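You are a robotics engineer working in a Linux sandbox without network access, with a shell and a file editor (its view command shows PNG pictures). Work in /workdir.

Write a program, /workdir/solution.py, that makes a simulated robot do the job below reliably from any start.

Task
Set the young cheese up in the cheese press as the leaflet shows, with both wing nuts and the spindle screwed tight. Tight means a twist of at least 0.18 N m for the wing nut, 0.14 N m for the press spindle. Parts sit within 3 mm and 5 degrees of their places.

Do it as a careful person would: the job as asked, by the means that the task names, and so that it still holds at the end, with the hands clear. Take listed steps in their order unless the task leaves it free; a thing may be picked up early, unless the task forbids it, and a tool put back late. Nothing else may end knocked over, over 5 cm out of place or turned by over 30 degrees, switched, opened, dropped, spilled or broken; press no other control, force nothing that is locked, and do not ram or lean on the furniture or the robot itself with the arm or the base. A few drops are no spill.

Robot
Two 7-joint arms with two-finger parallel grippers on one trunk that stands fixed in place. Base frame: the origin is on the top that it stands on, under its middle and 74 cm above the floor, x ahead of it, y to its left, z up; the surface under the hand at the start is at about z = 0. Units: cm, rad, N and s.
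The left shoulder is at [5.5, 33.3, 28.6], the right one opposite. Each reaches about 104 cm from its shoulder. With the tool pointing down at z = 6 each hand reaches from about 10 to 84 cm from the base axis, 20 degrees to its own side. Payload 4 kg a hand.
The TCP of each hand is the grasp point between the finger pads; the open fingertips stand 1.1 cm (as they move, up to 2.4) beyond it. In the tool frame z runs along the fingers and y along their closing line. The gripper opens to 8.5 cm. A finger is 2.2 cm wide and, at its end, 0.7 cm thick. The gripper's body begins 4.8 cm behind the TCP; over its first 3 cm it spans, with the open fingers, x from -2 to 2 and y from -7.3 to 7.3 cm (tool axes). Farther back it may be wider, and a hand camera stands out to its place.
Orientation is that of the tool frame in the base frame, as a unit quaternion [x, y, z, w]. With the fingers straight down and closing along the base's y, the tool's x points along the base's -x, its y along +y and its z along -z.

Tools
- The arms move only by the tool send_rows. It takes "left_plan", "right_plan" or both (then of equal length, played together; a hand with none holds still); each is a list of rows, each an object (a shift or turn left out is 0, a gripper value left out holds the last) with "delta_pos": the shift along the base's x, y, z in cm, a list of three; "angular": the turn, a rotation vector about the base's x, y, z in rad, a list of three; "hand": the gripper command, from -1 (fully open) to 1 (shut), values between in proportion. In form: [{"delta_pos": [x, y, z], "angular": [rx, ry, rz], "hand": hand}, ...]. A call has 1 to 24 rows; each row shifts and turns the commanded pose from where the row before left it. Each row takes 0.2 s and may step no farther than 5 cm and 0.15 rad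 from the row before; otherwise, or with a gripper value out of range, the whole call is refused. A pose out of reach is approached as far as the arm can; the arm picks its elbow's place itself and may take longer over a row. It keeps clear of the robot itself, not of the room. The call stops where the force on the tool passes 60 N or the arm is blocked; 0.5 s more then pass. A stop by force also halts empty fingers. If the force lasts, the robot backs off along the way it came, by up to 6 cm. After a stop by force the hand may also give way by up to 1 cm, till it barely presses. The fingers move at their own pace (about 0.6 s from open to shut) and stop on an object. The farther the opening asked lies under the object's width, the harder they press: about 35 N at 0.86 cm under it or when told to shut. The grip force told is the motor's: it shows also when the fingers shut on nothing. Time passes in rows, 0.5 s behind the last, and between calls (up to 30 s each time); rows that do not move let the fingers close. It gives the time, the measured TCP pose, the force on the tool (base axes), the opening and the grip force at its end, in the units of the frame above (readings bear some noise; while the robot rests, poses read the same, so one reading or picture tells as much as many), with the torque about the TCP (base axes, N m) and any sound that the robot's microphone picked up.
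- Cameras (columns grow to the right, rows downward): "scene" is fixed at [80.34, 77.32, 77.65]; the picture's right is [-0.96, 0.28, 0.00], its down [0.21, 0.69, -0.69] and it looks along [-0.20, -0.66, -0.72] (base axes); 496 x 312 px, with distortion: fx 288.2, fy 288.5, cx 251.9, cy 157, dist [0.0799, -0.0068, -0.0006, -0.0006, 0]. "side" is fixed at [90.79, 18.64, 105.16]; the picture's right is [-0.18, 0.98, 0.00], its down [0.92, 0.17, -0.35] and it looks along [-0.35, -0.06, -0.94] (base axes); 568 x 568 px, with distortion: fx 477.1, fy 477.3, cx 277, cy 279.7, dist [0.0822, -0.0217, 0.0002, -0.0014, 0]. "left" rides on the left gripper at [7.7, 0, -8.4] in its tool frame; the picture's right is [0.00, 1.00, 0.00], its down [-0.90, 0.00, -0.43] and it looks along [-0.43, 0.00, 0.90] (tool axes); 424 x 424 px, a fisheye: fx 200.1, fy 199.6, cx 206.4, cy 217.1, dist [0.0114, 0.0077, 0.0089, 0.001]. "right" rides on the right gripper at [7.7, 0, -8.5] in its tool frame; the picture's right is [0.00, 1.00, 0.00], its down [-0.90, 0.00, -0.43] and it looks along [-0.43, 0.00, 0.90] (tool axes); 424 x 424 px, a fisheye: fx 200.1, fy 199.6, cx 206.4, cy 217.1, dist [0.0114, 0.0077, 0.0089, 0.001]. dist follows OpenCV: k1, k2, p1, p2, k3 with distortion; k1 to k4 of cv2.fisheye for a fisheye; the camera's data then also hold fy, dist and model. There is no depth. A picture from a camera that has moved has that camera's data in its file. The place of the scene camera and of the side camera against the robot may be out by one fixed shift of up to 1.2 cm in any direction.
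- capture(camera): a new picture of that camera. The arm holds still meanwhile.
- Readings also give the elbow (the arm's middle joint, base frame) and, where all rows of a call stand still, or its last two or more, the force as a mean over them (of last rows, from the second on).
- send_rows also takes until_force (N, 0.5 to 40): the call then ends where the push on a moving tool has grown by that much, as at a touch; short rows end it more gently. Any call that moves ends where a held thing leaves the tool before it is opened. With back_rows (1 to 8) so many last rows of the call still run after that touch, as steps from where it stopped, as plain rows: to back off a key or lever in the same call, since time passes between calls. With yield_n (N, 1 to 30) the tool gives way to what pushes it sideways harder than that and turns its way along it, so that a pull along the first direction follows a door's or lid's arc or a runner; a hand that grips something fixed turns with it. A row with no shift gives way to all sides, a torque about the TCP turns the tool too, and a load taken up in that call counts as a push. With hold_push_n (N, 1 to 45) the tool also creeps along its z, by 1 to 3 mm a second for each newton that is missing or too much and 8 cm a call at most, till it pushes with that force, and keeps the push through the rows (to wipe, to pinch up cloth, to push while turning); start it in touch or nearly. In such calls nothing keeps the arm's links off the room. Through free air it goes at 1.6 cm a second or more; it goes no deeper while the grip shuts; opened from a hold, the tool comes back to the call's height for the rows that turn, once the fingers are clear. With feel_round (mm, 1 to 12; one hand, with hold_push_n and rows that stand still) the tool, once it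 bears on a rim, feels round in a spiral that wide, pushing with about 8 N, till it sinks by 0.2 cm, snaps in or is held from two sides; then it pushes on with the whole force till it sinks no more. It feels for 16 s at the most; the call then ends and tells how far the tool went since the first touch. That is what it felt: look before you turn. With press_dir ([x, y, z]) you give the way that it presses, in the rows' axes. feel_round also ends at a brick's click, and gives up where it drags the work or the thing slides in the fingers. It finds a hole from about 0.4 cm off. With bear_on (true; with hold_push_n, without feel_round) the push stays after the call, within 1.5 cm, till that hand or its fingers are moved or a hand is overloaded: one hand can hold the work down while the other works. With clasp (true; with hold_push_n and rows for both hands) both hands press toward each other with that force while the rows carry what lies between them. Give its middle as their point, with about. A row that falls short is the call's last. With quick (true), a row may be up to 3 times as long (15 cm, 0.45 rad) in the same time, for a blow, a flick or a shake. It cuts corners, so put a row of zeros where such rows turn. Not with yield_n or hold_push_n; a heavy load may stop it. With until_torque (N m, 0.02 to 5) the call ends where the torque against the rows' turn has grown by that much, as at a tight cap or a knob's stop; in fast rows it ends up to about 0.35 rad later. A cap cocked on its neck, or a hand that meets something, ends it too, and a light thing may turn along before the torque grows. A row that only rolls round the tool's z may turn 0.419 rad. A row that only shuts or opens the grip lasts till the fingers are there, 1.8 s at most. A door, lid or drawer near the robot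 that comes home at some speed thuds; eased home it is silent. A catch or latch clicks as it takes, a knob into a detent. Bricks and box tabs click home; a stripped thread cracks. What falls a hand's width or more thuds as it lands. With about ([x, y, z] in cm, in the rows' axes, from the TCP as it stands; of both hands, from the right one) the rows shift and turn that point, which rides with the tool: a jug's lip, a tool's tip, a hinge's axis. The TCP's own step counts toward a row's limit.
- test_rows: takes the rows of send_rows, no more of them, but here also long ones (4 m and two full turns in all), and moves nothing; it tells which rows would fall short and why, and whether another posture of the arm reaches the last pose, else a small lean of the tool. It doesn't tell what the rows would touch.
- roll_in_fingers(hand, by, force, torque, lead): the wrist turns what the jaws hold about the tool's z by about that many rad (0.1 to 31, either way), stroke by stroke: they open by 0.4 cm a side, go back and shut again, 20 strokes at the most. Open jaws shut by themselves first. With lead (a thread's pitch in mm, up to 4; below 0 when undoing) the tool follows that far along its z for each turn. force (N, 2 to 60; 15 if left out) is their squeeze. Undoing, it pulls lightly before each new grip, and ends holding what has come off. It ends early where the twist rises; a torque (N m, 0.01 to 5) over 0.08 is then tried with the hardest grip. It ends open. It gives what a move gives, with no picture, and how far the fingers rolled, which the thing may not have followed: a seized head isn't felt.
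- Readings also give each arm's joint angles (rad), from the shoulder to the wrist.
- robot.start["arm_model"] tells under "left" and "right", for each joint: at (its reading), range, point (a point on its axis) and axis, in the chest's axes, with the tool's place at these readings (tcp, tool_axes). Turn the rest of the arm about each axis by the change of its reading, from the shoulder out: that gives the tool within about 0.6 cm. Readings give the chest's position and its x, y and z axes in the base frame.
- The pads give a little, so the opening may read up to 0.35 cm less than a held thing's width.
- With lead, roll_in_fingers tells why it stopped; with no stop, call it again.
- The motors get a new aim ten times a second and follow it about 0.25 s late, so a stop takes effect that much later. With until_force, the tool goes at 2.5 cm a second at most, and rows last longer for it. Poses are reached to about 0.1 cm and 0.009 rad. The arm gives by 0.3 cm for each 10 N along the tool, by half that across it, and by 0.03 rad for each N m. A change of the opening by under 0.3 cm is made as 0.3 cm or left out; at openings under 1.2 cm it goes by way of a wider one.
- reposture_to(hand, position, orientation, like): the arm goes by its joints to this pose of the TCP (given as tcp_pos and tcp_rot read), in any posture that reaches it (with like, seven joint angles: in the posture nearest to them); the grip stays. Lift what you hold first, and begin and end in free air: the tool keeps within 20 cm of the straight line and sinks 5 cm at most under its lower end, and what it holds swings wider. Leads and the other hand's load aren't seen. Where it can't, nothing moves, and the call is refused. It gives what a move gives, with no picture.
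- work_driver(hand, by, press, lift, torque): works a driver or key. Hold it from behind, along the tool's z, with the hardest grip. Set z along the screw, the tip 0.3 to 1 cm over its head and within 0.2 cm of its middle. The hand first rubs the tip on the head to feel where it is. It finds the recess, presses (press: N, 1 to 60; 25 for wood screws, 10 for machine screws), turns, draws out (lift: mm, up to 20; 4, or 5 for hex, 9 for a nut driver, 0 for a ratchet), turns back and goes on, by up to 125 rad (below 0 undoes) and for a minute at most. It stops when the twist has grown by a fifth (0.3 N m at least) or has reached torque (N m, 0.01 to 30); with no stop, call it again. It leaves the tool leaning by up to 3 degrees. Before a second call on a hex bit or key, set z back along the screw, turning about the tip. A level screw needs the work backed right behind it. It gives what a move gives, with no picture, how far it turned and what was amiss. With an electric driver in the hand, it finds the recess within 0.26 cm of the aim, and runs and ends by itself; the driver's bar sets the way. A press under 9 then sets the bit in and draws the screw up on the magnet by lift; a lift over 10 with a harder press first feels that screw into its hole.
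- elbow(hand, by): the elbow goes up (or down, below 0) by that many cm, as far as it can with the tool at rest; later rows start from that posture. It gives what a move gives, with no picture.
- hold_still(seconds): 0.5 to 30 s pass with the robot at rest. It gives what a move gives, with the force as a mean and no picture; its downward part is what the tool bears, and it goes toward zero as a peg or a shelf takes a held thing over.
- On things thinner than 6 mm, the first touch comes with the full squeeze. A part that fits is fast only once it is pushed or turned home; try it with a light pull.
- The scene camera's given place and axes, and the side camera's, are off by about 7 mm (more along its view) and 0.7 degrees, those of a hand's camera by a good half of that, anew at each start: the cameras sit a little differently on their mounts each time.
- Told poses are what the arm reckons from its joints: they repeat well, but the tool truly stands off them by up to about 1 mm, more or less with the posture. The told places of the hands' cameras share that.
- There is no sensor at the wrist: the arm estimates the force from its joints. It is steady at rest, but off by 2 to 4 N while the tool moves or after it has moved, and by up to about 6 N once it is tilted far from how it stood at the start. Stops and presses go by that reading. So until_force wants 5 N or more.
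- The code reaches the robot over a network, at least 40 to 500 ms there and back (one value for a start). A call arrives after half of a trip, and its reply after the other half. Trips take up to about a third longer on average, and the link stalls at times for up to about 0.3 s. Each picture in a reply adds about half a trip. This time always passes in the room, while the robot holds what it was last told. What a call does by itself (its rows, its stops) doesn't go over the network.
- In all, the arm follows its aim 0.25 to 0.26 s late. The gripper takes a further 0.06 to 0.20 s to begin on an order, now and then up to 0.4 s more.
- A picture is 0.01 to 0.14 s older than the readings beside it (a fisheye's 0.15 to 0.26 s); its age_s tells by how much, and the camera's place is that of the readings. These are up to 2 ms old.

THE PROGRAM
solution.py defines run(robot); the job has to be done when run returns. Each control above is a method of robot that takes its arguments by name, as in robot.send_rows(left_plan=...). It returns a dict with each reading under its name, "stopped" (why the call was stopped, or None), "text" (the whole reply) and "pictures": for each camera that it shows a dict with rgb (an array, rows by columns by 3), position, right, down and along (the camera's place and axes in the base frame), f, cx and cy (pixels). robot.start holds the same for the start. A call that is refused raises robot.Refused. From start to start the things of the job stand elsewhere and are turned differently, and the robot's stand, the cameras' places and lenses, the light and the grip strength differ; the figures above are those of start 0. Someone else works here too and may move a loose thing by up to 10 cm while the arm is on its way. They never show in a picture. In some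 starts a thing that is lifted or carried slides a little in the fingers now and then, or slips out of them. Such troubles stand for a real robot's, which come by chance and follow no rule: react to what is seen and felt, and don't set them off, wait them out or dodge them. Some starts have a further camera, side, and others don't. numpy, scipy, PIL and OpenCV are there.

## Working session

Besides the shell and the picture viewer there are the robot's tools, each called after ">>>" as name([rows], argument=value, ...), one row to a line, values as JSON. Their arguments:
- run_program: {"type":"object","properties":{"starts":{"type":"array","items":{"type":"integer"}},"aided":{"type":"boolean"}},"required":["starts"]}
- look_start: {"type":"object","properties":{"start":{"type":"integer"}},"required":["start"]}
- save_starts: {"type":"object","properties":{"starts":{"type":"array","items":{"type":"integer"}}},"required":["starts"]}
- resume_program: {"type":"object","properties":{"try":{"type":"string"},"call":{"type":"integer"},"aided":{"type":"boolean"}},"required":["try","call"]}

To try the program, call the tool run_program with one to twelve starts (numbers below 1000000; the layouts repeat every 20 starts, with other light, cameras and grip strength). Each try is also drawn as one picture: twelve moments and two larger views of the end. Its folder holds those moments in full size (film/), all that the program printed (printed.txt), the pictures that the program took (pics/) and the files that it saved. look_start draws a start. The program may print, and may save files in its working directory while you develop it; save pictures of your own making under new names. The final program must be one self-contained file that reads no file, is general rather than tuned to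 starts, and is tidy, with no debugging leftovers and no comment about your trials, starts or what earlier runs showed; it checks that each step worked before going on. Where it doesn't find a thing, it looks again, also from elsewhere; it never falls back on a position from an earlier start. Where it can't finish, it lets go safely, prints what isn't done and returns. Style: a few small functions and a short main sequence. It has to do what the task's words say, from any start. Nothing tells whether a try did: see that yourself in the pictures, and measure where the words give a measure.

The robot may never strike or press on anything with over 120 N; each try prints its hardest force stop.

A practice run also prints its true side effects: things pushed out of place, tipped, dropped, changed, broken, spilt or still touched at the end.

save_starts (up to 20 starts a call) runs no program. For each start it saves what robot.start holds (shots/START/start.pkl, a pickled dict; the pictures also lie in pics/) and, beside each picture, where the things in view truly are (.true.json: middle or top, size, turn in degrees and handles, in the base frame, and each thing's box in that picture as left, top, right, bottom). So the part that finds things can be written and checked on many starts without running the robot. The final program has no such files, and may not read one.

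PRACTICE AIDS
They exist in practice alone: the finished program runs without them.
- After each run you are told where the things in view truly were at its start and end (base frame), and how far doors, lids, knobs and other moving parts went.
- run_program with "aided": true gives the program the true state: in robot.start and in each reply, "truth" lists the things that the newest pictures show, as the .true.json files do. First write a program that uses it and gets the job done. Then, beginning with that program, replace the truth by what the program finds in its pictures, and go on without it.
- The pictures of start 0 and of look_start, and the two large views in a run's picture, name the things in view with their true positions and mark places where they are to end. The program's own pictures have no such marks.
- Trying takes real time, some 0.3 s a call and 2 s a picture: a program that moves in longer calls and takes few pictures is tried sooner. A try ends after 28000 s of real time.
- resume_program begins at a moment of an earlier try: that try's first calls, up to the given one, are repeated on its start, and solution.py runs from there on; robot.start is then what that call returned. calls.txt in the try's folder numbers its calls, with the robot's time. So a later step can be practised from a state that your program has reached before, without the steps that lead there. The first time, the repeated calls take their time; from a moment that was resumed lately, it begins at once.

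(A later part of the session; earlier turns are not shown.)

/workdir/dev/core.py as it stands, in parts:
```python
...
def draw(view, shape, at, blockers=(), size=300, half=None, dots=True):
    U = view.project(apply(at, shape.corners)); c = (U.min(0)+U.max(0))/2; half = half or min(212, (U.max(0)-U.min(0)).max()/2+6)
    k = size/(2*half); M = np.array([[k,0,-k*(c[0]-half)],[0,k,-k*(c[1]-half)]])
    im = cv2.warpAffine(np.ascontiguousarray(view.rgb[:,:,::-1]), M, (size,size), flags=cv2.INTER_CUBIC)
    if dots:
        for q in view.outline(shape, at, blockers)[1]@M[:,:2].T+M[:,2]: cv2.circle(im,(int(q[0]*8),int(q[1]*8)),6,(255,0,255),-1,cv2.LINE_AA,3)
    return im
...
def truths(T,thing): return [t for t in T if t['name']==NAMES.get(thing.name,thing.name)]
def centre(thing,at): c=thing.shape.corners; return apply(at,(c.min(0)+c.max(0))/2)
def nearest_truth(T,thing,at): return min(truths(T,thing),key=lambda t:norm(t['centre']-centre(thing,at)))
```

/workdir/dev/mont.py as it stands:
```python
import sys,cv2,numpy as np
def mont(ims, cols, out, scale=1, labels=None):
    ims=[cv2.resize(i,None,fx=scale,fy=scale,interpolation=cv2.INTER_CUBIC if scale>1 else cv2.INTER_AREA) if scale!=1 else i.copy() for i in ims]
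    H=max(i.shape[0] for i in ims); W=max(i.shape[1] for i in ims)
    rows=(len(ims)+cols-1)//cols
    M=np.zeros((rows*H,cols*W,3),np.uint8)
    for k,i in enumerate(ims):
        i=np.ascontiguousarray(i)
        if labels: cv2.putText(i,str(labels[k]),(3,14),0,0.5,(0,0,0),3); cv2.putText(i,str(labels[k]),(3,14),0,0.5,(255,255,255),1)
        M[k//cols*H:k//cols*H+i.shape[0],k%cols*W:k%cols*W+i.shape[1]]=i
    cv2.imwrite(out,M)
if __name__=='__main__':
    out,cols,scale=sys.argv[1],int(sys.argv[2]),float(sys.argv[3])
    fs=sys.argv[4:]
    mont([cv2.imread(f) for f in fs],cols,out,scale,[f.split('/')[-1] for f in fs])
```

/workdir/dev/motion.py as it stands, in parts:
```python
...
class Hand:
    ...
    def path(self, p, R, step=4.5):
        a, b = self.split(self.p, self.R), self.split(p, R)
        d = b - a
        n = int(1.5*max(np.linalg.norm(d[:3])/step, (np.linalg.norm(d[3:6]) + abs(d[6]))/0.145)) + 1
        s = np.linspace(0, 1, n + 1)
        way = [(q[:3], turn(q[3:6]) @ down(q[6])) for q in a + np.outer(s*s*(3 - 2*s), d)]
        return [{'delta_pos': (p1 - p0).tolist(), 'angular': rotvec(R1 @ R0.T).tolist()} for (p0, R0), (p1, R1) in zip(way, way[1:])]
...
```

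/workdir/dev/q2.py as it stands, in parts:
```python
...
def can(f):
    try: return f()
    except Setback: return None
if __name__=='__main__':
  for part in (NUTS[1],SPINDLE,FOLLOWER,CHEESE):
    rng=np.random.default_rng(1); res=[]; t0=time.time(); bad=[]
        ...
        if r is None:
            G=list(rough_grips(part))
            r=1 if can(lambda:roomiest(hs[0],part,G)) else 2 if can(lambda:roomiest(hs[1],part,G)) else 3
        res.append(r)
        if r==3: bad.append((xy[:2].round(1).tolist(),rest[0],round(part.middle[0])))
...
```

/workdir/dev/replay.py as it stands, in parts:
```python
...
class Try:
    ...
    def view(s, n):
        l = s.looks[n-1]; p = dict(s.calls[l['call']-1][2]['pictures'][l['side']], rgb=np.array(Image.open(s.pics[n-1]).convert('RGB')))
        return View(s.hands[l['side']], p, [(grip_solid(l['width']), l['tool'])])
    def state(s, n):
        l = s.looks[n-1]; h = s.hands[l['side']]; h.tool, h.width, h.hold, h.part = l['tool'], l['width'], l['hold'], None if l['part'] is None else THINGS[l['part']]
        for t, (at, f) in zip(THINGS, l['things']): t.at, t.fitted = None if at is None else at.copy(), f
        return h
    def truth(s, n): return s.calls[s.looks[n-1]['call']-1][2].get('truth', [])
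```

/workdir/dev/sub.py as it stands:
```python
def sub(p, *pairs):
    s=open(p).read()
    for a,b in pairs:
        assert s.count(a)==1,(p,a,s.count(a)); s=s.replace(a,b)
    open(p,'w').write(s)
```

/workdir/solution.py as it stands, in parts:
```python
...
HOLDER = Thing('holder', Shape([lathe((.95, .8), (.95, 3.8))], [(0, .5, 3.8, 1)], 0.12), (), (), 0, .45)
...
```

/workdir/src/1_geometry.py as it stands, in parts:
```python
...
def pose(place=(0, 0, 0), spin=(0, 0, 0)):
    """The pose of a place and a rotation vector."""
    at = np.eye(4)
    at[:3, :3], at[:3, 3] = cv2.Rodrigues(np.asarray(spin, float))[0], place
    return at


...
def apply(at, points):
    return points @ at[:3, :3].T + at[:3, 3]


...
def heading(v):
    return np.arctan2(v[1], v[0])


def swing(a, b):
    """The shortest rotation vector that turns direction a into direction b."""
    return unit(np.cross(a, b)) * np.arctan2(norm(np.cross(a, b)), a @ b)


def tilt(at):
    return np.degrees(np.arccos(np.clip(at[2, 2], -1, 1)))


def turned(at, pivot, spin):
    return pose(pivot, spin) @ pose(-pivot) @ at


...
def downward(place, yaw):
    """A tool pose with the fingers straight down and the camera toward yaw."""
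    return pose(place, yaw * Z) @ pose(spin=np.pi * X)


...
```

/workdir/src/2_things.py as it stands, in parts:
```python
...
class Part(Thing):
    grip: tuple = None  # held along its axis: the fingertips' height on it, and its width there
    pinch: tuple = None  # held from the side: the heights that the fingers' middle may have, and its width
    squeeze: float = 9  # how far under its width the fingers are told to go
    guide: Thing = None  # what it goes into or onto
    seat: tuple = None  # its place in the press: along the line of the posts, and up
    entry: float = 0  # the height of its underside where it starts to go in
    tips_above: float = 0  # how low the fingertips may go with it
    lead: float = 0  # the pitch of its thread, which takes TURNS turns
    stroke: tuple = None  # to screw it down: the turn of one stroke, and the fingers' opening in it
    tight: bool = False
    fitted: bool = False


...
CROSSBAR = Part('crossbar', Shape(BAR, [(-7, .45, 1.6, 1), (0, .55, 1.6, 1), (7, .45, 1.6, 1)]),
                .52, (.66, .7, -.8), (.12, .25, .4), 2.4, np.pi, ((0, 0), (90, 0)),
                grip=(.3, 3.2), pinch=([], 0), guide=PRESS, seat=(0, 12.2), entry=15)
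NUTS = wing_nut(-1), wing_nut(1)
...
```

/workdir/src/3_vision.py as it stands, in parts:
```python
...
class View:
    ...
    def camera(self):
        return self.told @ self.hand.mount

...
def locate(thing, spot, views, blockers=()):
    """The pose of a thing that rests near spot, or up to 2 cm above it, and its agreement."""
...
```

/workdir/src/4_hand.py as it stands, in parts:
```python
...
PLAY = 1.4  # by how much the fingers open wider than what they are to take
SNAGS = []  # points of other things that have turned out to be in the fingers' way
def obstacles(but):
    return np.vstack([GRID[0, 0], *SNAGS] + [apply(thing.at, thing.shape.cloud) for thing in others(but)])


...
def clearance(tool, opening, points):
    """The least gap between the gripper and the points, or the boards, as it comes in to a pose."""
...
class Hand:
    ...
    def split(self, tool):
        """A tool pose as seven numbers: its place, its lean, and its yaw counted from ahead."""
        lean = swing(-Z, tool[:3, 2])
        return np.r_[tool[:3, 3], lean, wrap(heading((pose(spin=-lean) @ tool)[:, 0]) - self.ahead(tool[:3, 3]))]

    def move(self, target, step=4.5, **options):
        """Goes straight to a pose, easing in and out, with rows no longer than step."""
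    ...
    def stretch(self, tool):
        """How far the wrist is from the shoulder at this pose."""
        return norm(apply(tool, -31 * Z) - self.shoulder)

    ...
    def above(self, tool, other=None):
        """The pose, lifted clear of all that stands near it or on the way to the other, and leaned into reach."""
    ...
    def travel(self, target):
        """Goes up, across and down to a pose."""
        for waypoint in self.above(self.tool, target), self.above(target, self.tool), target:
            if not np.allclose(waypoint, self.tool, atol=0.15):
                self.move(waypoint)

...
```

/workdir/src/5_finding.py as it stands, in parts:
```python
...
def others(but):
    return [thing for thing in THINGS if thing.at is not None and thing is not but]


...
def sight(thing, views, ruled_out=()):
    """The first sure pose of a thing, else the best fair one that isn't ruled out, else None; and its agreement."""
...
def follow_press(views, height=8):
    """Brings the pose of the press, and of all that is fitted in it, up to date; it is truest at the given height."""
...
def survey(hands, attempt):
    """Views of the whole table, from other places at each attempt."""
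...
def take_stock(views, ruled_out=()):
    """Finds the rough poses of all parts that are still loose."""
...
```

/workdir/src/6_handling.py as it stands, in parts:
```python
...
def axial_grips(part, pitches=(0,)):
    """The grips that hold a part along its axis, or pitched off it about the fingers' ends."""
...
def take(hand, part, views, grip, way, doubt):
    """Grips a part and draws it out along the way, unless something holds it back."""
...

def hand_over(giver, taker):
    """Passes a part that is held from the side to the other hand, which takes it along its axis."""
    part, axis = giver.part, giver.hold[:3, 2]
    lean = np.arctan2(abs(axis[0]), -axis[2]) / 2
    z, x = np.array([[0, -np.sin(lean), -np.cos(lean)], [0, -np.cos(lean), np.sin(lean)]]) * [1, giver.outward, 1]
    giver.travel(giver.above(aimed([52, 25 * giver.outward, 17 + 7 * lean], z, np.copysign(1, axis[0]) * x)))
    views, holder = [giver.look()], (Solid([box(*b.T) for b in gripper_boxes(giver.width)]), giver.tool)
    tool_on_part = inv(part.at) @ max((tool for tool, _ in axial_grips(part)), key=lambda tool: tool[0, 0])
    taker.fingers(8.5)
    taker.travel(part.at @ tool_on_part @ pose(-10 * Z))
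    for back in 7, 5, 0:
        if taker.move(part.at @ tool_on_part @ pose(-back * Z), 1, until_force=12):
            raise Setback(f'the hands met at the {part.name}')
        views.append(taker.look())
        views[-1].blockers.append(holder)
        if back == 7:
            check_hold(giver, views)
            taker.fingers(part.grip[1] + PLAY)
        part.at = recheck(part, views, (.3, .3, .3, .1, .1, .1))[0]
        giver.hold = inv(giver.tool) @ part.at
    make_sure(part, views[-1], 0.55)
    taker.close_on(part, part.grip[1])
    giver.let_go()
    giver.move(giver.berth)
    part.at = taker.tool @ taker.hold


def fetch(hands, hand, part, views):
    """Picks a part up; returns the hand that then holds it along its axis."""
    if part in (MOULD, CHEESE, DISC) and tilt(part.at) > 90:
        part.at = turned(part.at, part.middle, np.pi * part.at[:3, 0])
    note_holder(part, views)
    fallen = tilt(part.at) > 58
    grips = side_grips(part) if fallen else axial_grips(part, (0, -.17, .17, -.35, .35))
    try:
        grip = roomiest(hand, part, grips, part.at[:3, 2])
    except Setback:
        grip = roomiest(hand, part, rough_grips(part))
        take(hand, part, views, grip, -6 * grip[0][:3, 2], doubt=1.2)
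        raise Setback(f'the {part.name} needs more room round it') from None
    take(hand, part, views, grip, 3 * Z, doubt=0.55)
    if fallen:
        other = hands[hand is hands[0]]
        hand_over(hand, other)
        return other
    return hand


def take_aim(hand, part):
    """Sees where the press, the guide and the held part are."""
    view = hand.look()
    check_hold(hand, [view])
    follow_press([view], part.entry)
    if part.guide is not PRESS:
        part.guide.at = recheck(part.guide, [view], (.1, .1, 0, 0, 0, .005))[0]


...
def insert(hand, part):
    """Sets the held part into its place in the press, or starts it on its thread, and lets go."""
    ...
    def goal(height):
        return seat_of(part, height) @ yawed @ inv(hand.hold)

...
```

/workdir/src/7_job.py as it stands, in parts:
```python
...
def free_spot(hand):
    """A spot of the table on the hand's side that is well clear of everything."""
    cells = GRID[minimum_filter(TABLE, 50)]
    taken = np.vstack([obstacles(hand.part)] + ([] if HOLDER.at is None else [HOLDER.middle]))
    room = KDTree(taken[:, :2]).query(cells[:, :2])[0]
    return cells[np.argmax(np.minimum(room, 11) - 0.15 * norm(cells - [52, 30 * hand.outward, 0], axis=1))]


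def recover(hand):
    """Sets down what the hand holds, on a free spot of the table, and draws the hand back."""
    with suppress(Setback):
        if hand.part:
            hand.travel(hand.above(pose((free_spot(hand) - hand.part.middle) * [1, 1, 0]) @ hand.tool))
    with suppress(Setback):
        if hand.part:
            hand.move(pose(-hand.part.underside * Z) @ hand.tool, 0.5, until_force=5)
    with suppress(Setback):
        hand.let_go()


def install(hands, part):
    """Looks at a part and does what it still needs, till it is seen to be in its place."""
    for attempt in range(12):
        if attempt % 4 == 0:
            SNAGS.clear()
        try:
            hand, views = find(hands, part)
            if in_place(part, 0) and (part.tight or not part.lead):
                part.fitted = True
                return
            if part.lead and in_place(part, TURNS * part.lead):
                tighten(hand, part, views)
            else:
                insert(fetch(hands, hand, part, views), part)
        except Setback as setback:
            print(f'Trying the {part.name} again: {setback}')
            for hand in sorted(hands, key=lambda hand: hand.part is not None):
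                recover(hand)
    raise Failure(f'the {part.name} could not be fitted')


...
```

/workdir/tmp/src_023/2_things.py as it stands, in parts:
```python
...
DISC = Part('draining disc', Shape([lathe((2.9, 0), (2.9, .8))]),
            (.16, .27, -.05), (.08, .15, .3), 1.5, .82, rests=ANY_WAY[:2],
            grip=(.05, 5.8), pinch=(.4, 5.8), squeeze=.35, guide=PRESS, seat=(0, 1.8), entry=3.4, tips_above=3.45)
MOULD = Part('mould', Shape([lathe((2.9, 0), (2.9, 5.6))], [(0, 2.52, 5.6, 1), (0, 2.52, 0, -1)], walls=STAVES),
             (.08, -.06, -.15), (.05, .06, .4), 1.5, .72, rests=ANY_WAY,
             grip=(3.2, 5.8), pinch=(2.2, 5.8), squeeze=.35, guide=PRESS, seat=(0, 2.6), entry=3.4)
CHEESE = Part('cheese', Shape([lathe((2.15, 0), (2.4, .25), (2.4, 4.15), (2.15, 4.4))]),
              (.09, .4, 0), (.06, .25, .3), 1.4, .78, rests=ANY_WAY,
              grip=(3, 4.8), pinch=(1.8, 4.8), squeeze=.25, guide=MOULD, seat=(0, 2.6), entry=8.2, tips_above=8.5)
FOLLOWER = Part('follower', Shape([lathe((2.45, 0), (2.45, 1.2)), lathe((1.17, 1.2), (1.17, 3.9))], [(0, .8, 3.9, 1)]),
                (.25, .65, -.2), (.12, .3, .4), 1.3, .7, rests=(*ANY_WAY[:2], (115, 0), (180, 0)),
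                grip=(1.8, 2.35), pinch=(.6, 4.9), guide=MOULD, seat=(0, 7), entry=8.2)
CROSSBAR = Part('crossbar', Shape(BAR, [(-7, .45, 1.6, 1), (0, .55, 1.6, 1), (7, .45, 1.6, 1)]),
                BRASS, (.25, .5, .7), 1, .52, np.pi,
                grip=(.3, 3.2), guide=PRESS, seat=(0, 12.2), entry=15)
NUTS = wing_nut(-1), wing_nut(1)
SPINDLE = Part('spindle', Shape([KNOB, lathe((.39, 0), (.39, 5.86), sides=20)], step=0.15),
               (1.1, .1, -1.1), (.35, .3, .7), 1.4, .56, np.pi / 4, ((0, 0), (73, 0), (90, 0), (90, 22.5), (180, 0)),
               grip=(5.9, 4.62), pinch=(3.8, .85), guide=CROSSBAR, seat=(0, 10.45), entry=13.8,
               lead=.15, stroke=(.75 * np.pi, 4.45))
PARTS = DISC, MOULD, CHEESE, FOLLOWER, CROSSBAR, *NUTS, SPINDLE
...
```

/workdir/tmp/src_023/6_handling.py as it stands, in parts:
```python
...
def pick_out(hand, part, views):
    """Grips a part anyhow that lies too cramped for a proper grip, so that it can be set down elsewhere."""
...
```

```bash
cd /workdir && grep -n "stretch\|utmost" src/*.py && grep -n "HOLDER" src/*.py && sed -n 1,60p src/6_handling.py
```

```text
src/4_hand.py:110:    def stretch(self, tool):
src/4_hand.py:114:    def reaches(self, tool, utmost=71):
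src/4_hand.py:115:        return 26.5 < self.stretch(tool) < utmost
src/2_things.py:64:HOLDER = Thing('holder', Shape([lathe((.95, .8), (.95, 3.8))], [(0, .5, 3.8, 1)], 0.12),
src/5_finding.py:137:    HOLDER.at = sight(HOLDER, views)[0]
src/5_finding.py:160:    found = [locate(HOLDER, part.middle * [1, 1, 0] + shift, views, [(part.shape, part.at)]) for shift in box((-3, 3), (-3, 3), [0])]
src/5_finding.py:162:    if fit >= HOLDER.sure:
src/5_finding.py:164:        SNAGS.append(apply(at, HOLDER.shape.cloud))
src/7_job.py:15:    taken = np.vstack([obstacles(hand.part)] + ([] if HOLDER.at is None else [HOLDER.middle]))


# ---------------------------------------------------------------- handling the parts

# A grip is a tool pose and the width of the part between the fingers.

def axial_grips(part, pitches=(0,)):
    """The grips that hold a part along its axis, or pitched off it about the fingers' ends."""
    tips, width = part.grip
    rolls = np.arange(0, 2 * np.pi - 0.01, part.period or np.pi / 12)
    for roll, pitch in product(rolls, pitches):
        ends = part.at @ downward((tips + 0.6) * Z, roll) @ pose(spin=pitch * Y)
        yield ends @ pose((0.6 - reach_of_tips(width)) * Z), width


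def side_grips(part):
    """The grips that hold a fallen part from above, and leave its top free for the other hand."""
    (heights, width), axis = part.pinch, part.at[:3, 2]
    if part in NUTS:
        closings = [part.at[:3, 0]]
    elif tilt(part.at) < 160:
        closings = [unit(np.cross(Z, axis))]
    else:
        closings = [part.at[:3, :2] @ [np.cos(a), np.sin(a)] for a in np.arange(0, np.pi, np.pi / 8)]
    for height, y in product(heights, closings + [-y for y in closings]):
        place, z = apply(part.at, height * Z), unit(-Z + y * y[2] + axis * max(axis[2], 0))
        depth = min(1, place[2] - part.underside - 0.15)
        yield aimed(place + z * (depth - reach_of_tips(width)), z, np.cross(y, z)), width


def rough_grips(part):
    """Grips that hold a part anyhow, from above."""
    cloud = apply(part.at, part.shape.cloud)
    place = np.r_[part.middle[:2], max(part.underside + 0.9, cloud[:, 2].max() - 3.5)]
    yaws = heading(part.at[:, 0]) + np.arange(0, 2 * np.pi, np.pi / 8)
    for yaw, pitch, share in product(yaws, (0, -.3, .3, -.6, .6), (0, -.45, .45)):
        ends = downward(place, yaw) @ pose(share * part.shape.radius * X, pitch * Y)
        x, y, z = apply(inv(ends), cloud).T
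        y = y[(abs(x) < 1.1) & (z < 0.6)]
        if len(y) > 5 and np.ptp(y) < 6.5:
            yield ends @ pose([0, (y.min() + y.max()) / 2, 0.6 - reach_of_tips(np.ptp(y))]), np.ptp(y)


def roomiest(hand, part, grips, axis=Z, yaw=0, play=PLAY):
    """Of these grips, one that has room and is in reach; the nearer to the axis and the yaw the better."""
    points, ranked = obstacles(part), []
    for tool, width in grips:
        turn = hand.split(tool)[6]
        if abs(turn) < 2.5 and hand.reaches(tool) and hand.reaches(tool @ pose(-5 * Z)):
            room, askew = clearance(tool, width + play, points), norm(swing(-axis, tool[:3, 2]))
            if room > 0.15 and (hand.part or clearance(tool, width, points) > 0):
                merit = min(room, 1.5) - 0.15 * abs(turn - yaw) - abs(tool[2, 1]) - 5 * askew - 0.5 * width
                ranked.append((merit, (tool, width)))
    if not ranked:
        raise Setback(f'there is no room for the gripper at the {part.name}')
    dev('roomiest', part.name, len(ranked), *[(round(clearance(t, w + play, points), 2), round(w, 1), hand.split(t)) for _, (t, w) in [max(ranked, key=lambda r: r[0])]][0])  #dev
    return max(ranked, key=lambda r: r[0])[1]


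def make_sure(part, view, share):
```

```bash
cd /workdir && cat > dev/q1.py <<'E'
import sys; sys.path.insert(0,'dev')
from sub import sub
sub('src/4_hand.py',
("""    def stretch(self, tool):
        \"\"\"How far the wrist is from the shoulder at this pose.\"\"\"
        return norm(apply(tool, -31 * Z) - self.shoulder)

    def reaches(self, tool, utmost=71):
        return 26.5 < self.stretch(tool) < utmost
""","""    def reaches(self, tool, utmost=71):
        \"\"\"Whether the wrist is neither too near the shoulder at this pose, nor too far from it.\"\"\"
        return 26.5 < norm(apply(tool, -31 * Z) - self.shoulder) < utmost
"""))
sub('src/6_handling.py',
('''def rough_grips(part):
    """Grips that hold a part anyhow, from above."""
''','''def rough_grips(part, pitches, shares, heights):
    """Grips that hold a part anyhow: pitched from the vertical, off its middle by a share of its radius, and raised."""
'''),
("""    for yaw, pitch, share in product(yaws, (0, -.3, .3, -.6, .6), (0, -.45, .45)):
        ends = downward(place, yaw) @""","""    for yaw, pitch, share, height in product(yaws, pitches, shares, heights):
        ends = downward(place + height * Z, yaw) @"""),
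("""        if abs(turn) < 2.5 and hand.reaches(tool) and hand.reaches(tool @ pose(-5 * Z)):
""","""        if abs(turn) < 2.5 and all(hand.reaches(tool @ pose(-back * Z), utmost) for back in (0, 5)):
"""),
("def roomiest(hand, part, grips, axis=Z, yaw=0, play=PLAY):","def roomiest(hand, part, grips, axis=Z, yaw=0, play=PLAY, utmost=71):"),
('''def fetch(hands, hand, part, views):
''','''def pick_out(hands, part, views):
    """Takes a part out of a cramped place, with the least awkward grip that either hand has room for."""
    plain = ((0, -.3, .3, -.6, .6), (0, -.45, .45), [0]), 71
    awkward = (np.arange(-.9, .91, .15), (0, -.4, .4, -.8, .8), (0, .6)), 72.5
    for (choices, utmost), (hand, other) in product((plain, awkward), (hands, hands[::-1])):
        try:
            grip = roomiest(hand, part, rough_grips(part, *choices), utmost=utmost)
        except Setback:
            continue
        other.travel(other.berth)
        return take(hand, part, views, grip, -6 * grip[0][:3, 2], doubt=1.2)


def fetch(hands, hand, part, views):
'''),
("""    if part in (MOULD, CHEESE, DISC) and tilt""","""    other = hands[hand is hands[0]]
    if part in (MOULD, CHEESE, DISC, CROSSBAR) and tilt"""),
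("""        grip = roomiest(hand, part, rough_grips(part))
        take(hand, part, views, grip, -6 * grip[0][:3, 2], doubt=1.2)
""","""        pick_out((hand, other), part, views)
"""),
("""        other = hands[hand is hands[0]]
        hand_over""","""        hand_over"""))
sub('dev/q2.py',
("""            G=list(rough_grips(part))
            r=1 if can(lambda:roomiest(hs[0],part,G)) else 2 if can(lambda:roomiest(hs[1],part,G)) else 3
""","""            G=list(rough_grips(part,(0,-.3,.3,-.6,.6),(0,-.45,.45),[0]))
            r=1 if any(can(lambda:roomiest(h,part,G)) for h in hs) else None
            if r is None:
                G=list(rough_grips(part,np.arange(-.9,.91,.15),(0,-.4,.4,-.8,.8),(0,.6)))
                r=2 if any(can(lambda:roomiest(h,part,G,utmost=72.5)) for h in hs) else 3
"""),("for part in (NUTS[1],SPINDLE,FOLLOWER,CHEESE):","for part in (NUTS[1],SPINDLE):"))
E
python3 dev/q1.py; export OMP_NUM_THREADS=1; python3 dev/q2.py 60 & python3 - <<'E'
import sys; sys.path.insert(0,'dev')
from replay import *
T=Try('024_start9'); n=len(T.looks); T.state(n); part=min(NUTS,key=lambda p:norm(p.middle-[62,-3,1]))
print(part.middle,tilt(part.at),nearest_truth(T.truth(n),part,part.at))
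for h in T.hands.values():
    h.part=None
    for ch,u in ((((0,-.3,.3,-.6,.6),(0,-.45,.45),[0]),71),((np.arange(-.9,.91,.15),(0,-.4,.4,-.8,.8),(0,.6)),72.5)):
        t0=time.time()
        try: g=roomiest(h,part,rough_grips(part,*ch),utmost=u); print(h.side,apply(inv(g[0]),part.middle),norm(apply(g[0],-31*Z)-h.shoulder))
        except Setback as e: print(h.side,e)
        print(time.time()-t0)
E
wait
```

```text
[62.51 -2.99  1.08] 2.784664090638135 {'name': 'wing nut', 'centre': [62.3, -3.0, 1.1], 'size': [4.0, 1.8, 2.1], 'yaw': 52.0, 'tilt': 0, 'foot_top_z': [0.0, 2.1]}
left there is no room for the gripper at the wing nut
1.0179402828216553
roomiest wing nut 5 0.22 1.1 [63.98 -1.1   3.38 -0.24  0.18  0.   -1.7 ]
left [ 1.62 -0.    2.91] 69.33190738259592
8.865775346755981
right there is no room for the gripper at the wing nut
1.1958553791046143
roomiest wing nut 5 1.18 1.1 [64.4  -4.47  2.78  0.18  0.24 -0.   -1.12]
right [-1.79  0.01  2.34] 69.69496657575206
9.658545017242432
wing nut [19 36  5  0] 188 []
spindle [43 16  1  0] 54 []
```

```bash
cd /workdir && cat > dev/q1.py <<'E'
import sys; sys.path.insert(0,'dev')
from sub import sub
sub('src/6_handling.py',
("""        take_aim(hand, part)
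        hand.move(goal(part.entry + 2), 2)
""","""        take_aim(hand, part)
        hand.travel(hand.above(goal(part.entry + 3)))
        hand.move(goal(part.entry + 2), 2)
"""))
sub('src/7_job.py',
('''def recover(hand):
    """Sets down what the hand holds, on a free spot of the table, and draws the hand back."""
    with suppress(Setback):
        if hand.part:
            hand.travel(hand.above(pose((free_spot(hand) - hand.part.middle) * [1, 1, 0]) @ hand.tool))
''','''def recover(hand):
    """Sets down what the hand holds on a free spot of the table, and draws the hand back.
    A crossbar that is held on its side is leaned so far that it comes to lie flat."""
    with suppress(Setback):
        if part := hand.part:
            leaned = turned(hand.tool, part.middle, 0.42 * swing(part.at[:3, 2], Z) * (part is CROSSBAR))
            hand.travel(hand.above(pose((free_spot(hand) - part.middle) * [1, 1, 0]) @ leaned))
'''),
("""    for attempt in range(12):
        if attempt % 4 == 0:
            SNAGS.clear()
        try:
""","""    SNAGS.clear()
    setbacks = 0
    for attempt in range(14):
        try:
            if setbacks == 4:
                SNAGS.clear()
                setbacks = 0
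                follow_press(survey(hands, attempt))
"""),
("""            print(f'Trying the {part.name} again: {setback}')
""","""            print(f'Trying the {part.name} again: {setback}')
            setbacks += 1
"""))
E
python3 dev/q1.py; grep -a -B7 -A12 "more room" runs/024_start7/dev.txt | cut -c1-150; echo ------; grep -a -B7 -A8 "more room" runs/024_start17/dev.txt | cut -c1-150; python3 --version
```

```text
in place? crossbar [ 19.36 -34.69 -11.33] 3.4
roomiest crossbar 108 2.11 2.2 [52.34 40.75  3.54 -0.    0.    0.   -0.26]
[293/65]  recheck crossbar [-0.   -0.    0.02] 2.4 0.6
  last view 0.64
[296/66]  recheck crossbar [-0.   -0.    0.02] 1.6 0.6
  last view 0.65
closed crossbar 2.2
Trying the crossbar again: the crossbar needs more room round it
[312/67][315/68][318/69]  guess crossbar [60.33 23.97  0.95] 2 0.67
in place? crossbar [  0.03 -26.83 -11.25] 1.9
roomiest crossbar 5 3.95 3.2 [60.31 23.88  3.66  0.03 -0.01  0.    0.07]
[324/70]  recheck crossbar [-0.01  0.    0.  ] 1.2 0.67
  last view 0.67
[327/71]  recheck crossbar [-0.01  0.    0.01] 0.9 0.66
  last view 0.61
closed crossbar 3.19
roomiest crossbar 1 1.92 3.2 [45.49  1.53 14.87  0.01 -0.    0.    0.09]
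[333/72]  held [-0.    0.02  0.02] [-0.13 -0.26  0.22] 0.63
  slid [-0.32  0.04  0.35] [-0.08 -1.49  0.14] 0.54
  recheck press [ 0.05 -0.01  0.  ] 0.1 0.87
------
in place? wing nut [  5.33  -6.94 -13.83] 1.8
roomiest wing nut 98 1.46 2.5 [48.35 11.29  2.71 -0.    0.    0.   -0.4 ]
[486/91]  recheck wing nut [-0.02  0.    0.01] 1.8 0.59
  last view 0.66
[489/92]  recheck wing nut [ 0.01 -0.01  0.03] 1.1 0.61
  last view 0.7
closed wing nut 1.67
Trying the wing nut again: the wing nut needs more room round it
[506/93][509/94][512/95]  guess wing nut [55.85 28.7   0.82] 8 0.53
in place? wing nut [ 18.33 -21.15 -12.99] 7.7
in place? wing nut [ 18.33 -21.15 -12.99] 7.7
roomiest wing nut 5 3.3 1.8 [55.74 29.06  3.65 -0.13 -0.04  0.   -0.47]
[519/96]  recheck wing nut [-0.06  0.17 -0.04] 1.7 0.52
  last view 0.49
[522/97]  recheck wing nut [-0. -0.  0.] 1.9 0.53
  last view 0.61
Python 3.13.15
```

```bash
cd /workdir && cat > dev/q3.py <<'E'
"""take_stock on the logged opening views"""
import sys; sys.path.insert(0,'dev')
from replay import *
import core
core.dev=lambda *a,**k:None
for r in sys.argv[1:]:
    T=Try(r)
    if not T.hands['left'].mount[:3,3].any(): continue
    views=[T.view(n) for n in range(1,9)]+[T.view(n) for n in (9,10,11,14,15,16)]
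    T.state(19); HOLDER.at=None; t0=time.time(); take_stock(views)
    tr=T.truth(18)+T.L['start']['truth']+sum((T.truth(n) for n in range(1,9)),[])
    out=[]
    for p in PARTS:
        if p.at is None: out.append(p.name+' NONE'); continue
        t=nearest_truth(tr,p,p.at); e=norm(t['centre']-centre(p,p.at))
        if e>1 or abs(min(t['tilt'],180-t['tilt'])-min(tilt(p.at),180-tilt(p.at)))>25: out.append((p.name,round(e,1),round(tilt(p.at)),t['tilt']))
    print(r,round(time.time()-t0),out,None if HOLDER.at is None else HOLDER.middle)
E
export OMP_NUM_THREADS=1; python3 dev/q3.py 024_start{6,7,8,9,13,14,16,17} > tmp/a.txt & python3 dev/q3.py 023_start{10,11,15,19,2,5} 021_start{0,1,3,4}; wait; cat tmp/a.txt
```

```text
023_start10 23 [] [45.45 28.48  2.37]
023_start11 21 [] [39.04 33.91  2.37]
023_start15 19 [] [40.41 23.59  2.37]
023_start19 14 [] [41.65 25.01  2.37]
023_start2 23 [] [45.48 23.39  2.37]
023_start5 14 [] [40.48 34.23  2.37]
021_start0 21 [] [43.64 39.9   2.37]
021_start1 25 [] [40.47 38.56  2.37]
021_start3 23 [('crossbar', np.float64(65.0), 66, 0)] [66.48 37.9   2.37]
021_start4 19 [] None
024_start6 15 [] [46.7  24.15  2.37]
024_start7 15 [] [43.47 30.03  2.37]
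024_start8 15 [] None
024_start9 16 [] [44.62 33.34  2.37]
024_start13 15 [] [44.49 27.73  2.37]
024_start14 14 [] [45.38 28.51  2.37]
024_start16 14 [] [46.38 29.33  2.37]
024_start17 19 [('crossbar', np.float64(60.3), 100, 0)] [45.47 28.57  2.37]
```

```bash
cd /workdir && cat > dev/q4.py <<'E'
import sys; sys.path.insert(0,'dev')
from replay import *
import core
ims=[]
for r in ('021_start3','024_start17'):
    T=Try(r)
    views=[T.view(n) for n in range(1,9)]+[T.view(n) for n in (9,10,11,14,15,16)]
    T.state(19)
    for p in PARTS: p.at=None
    at,fit=sight(CROSSBAR,views)
    v=min(views,key=lambda v:norm(v.camera[:3,3]-at[:3,3]))
    ims+=[draw(v,CROSSBAR.shape,at,size=300,half=90,dots=d) for d in (0,1)]
T=Try('024_start16')
for n in range(len(T.looks),0,-1):
    tr=truths(T.truth(n),CROSSBAR)
    if tr and tr[0]['tilt']>60: last=n; t=tr[0]
print(last,t)
vs=[T.view(n) for n in range(last,last+3)]; T.state(last)
at,fit=locate(CROSSBAR,np.array(t['centre'])*[1,1,0],vs); print(centre(CROSSBAR,at),tilt(at),fit)
ims2=[draw(v,CROSSBAR.shape,at,size=300,half=150,dots=d) for v in vs[:2] for d in (0,1)]
cv2.imwrite('tmp/p1.png',np.vstack([np.hstack(ims),np.hstack(ims2)]))
E
export OMP_NUM_THREADS=1; python3 dev/q4.py
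```

```text
  guess crossbar [ 68.55 -31.72   1.24] 66 0.52
  guess crossbar [ 48.02 -18.28   3.94] 100 0.6
69 {'name': 'crossbar', 'centre': [50.0, 26.6, 2.4], 'size': [16.8, 3.2, 1.6], 'yaw': 84.0, 'tilt': 90, 'foot_top_z': [0.6, 4.2]}
[49.82 26.54  2.35] 89.34177410466489 0.6966969330891369
```

View /workdir/tmp/p1.png

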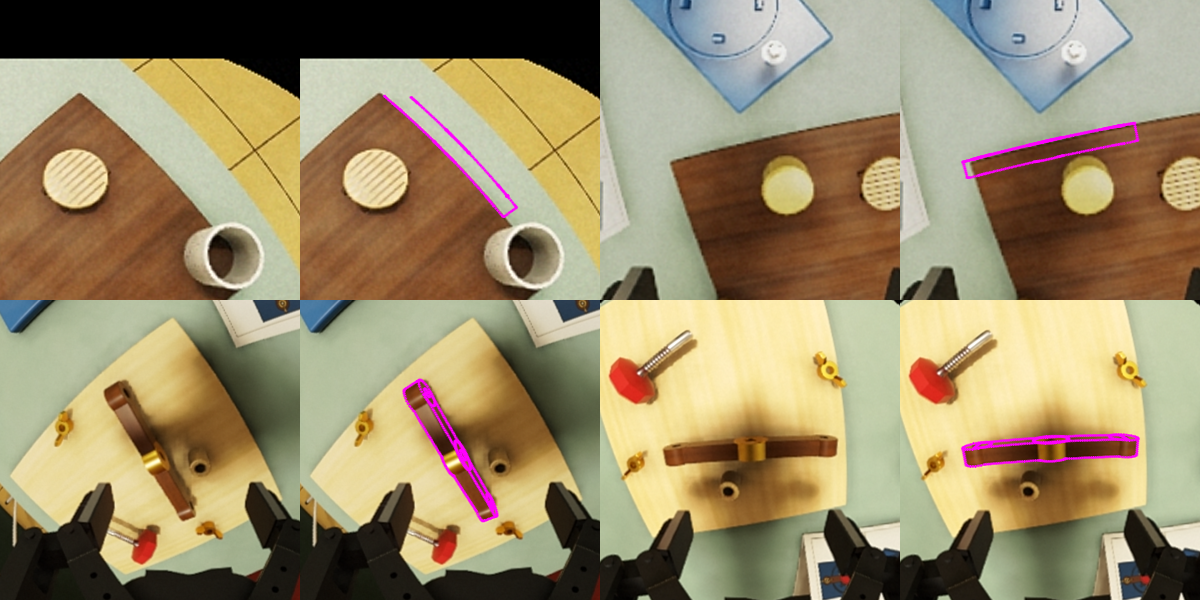

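```bash
cd /workdir && cat > dev/q1.py <<'E'
import sys; sys.path.insert(0,'dev')
from sub import sub
sub('src/2_things.py',
("""2.4, np.pi, ((0, 0), (90, 0)),
                grip=(.3, 3.2), pinch=([], 0), guide""","""2.4, np.pi,
                grip=(.3, 3.2), guide"""),
("    pinch: tuple = None  #","    pinch: tuple = ((), 0)  #"))
sub('src/6_handling.py',("(MOULD, CHEESE, DISC, CROSSBAR)","(MOULD, CHEESE, DISC)"))
sub('src/7_job.py',
('''    """Sets down what the hand holds on a free spot of the table, and draws the hand back.
    A crossbar that is held on its side is leaned so far that it comes to lie flat."""
    with suppress(Setback):
        if part := hand.part:
            leaned = turned(hand.tool, part.middle, 0.42 * swing(part.at[:3, 2], Z) * (part is CROSSBAR))
            hand.travel(hand.above(pose((free_spot(hand) - part.middle) * [1, 1, 0]) @ leaned))
''','''    """Sets down what the hand holds, on a free spot of the table, and draws the hand back."""
    with suppress(Setback):
        if hand.part:
            hand.travel(hand.above(pose((free_spot(hand) - hand.part.middle) * [1, 1, 0]) @ hand.tool))
'''))
E
python3 dev/q1.py
export OMP_NUM_THREADS=1; python3 dev/q3.py 021_start3 024_start17; python3 - <<'E'
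import sys; sys.path.insert(0,'dev')
from replay import *
T=Try('024_start7'); T.state(65); h=T.hands['left']; h.part=None
print(CROSSBAR.middle,heading(CROSSBAR.at[:,0]),[(t.name,(t.middle-CROSSBAR.middle).round(1)) for t in others(CROSSBAR) if norm(t.middle-CROSSBAR.middle)<14])
for tool,w in axial_grips(CROSSBAR,(0,-.17,.17,-.35,.35)):
    print(h.split(tool)[6].round(2),h.reaches(tool),round(clearance(tool,w+PLAY,obstacles(CROSSBAR)),2))
E
```

```text
021_start3 19 [] None
024_start17 22 [] [45.47 28.57  2.37]
[48.56 41.17  1.71] 3.0415013408861866 [('spindle', array([-0.8, -7.9,  1.5])), ('wing nut', array([10.4, -5.9,  0.2]))]
2.86 True 0.0
2.85 True 0.0
2.87 True 0.0
2.85 True 0.0
2.88 True 0.0
-0.28 True 0.0
-0.27 True 0.0
-0.29 True 0.0
-0.27 True 0.0
-0.3 True 0.0
```

```bash
cd /workdir && python3 build.py
```

```text
1248 lines
```

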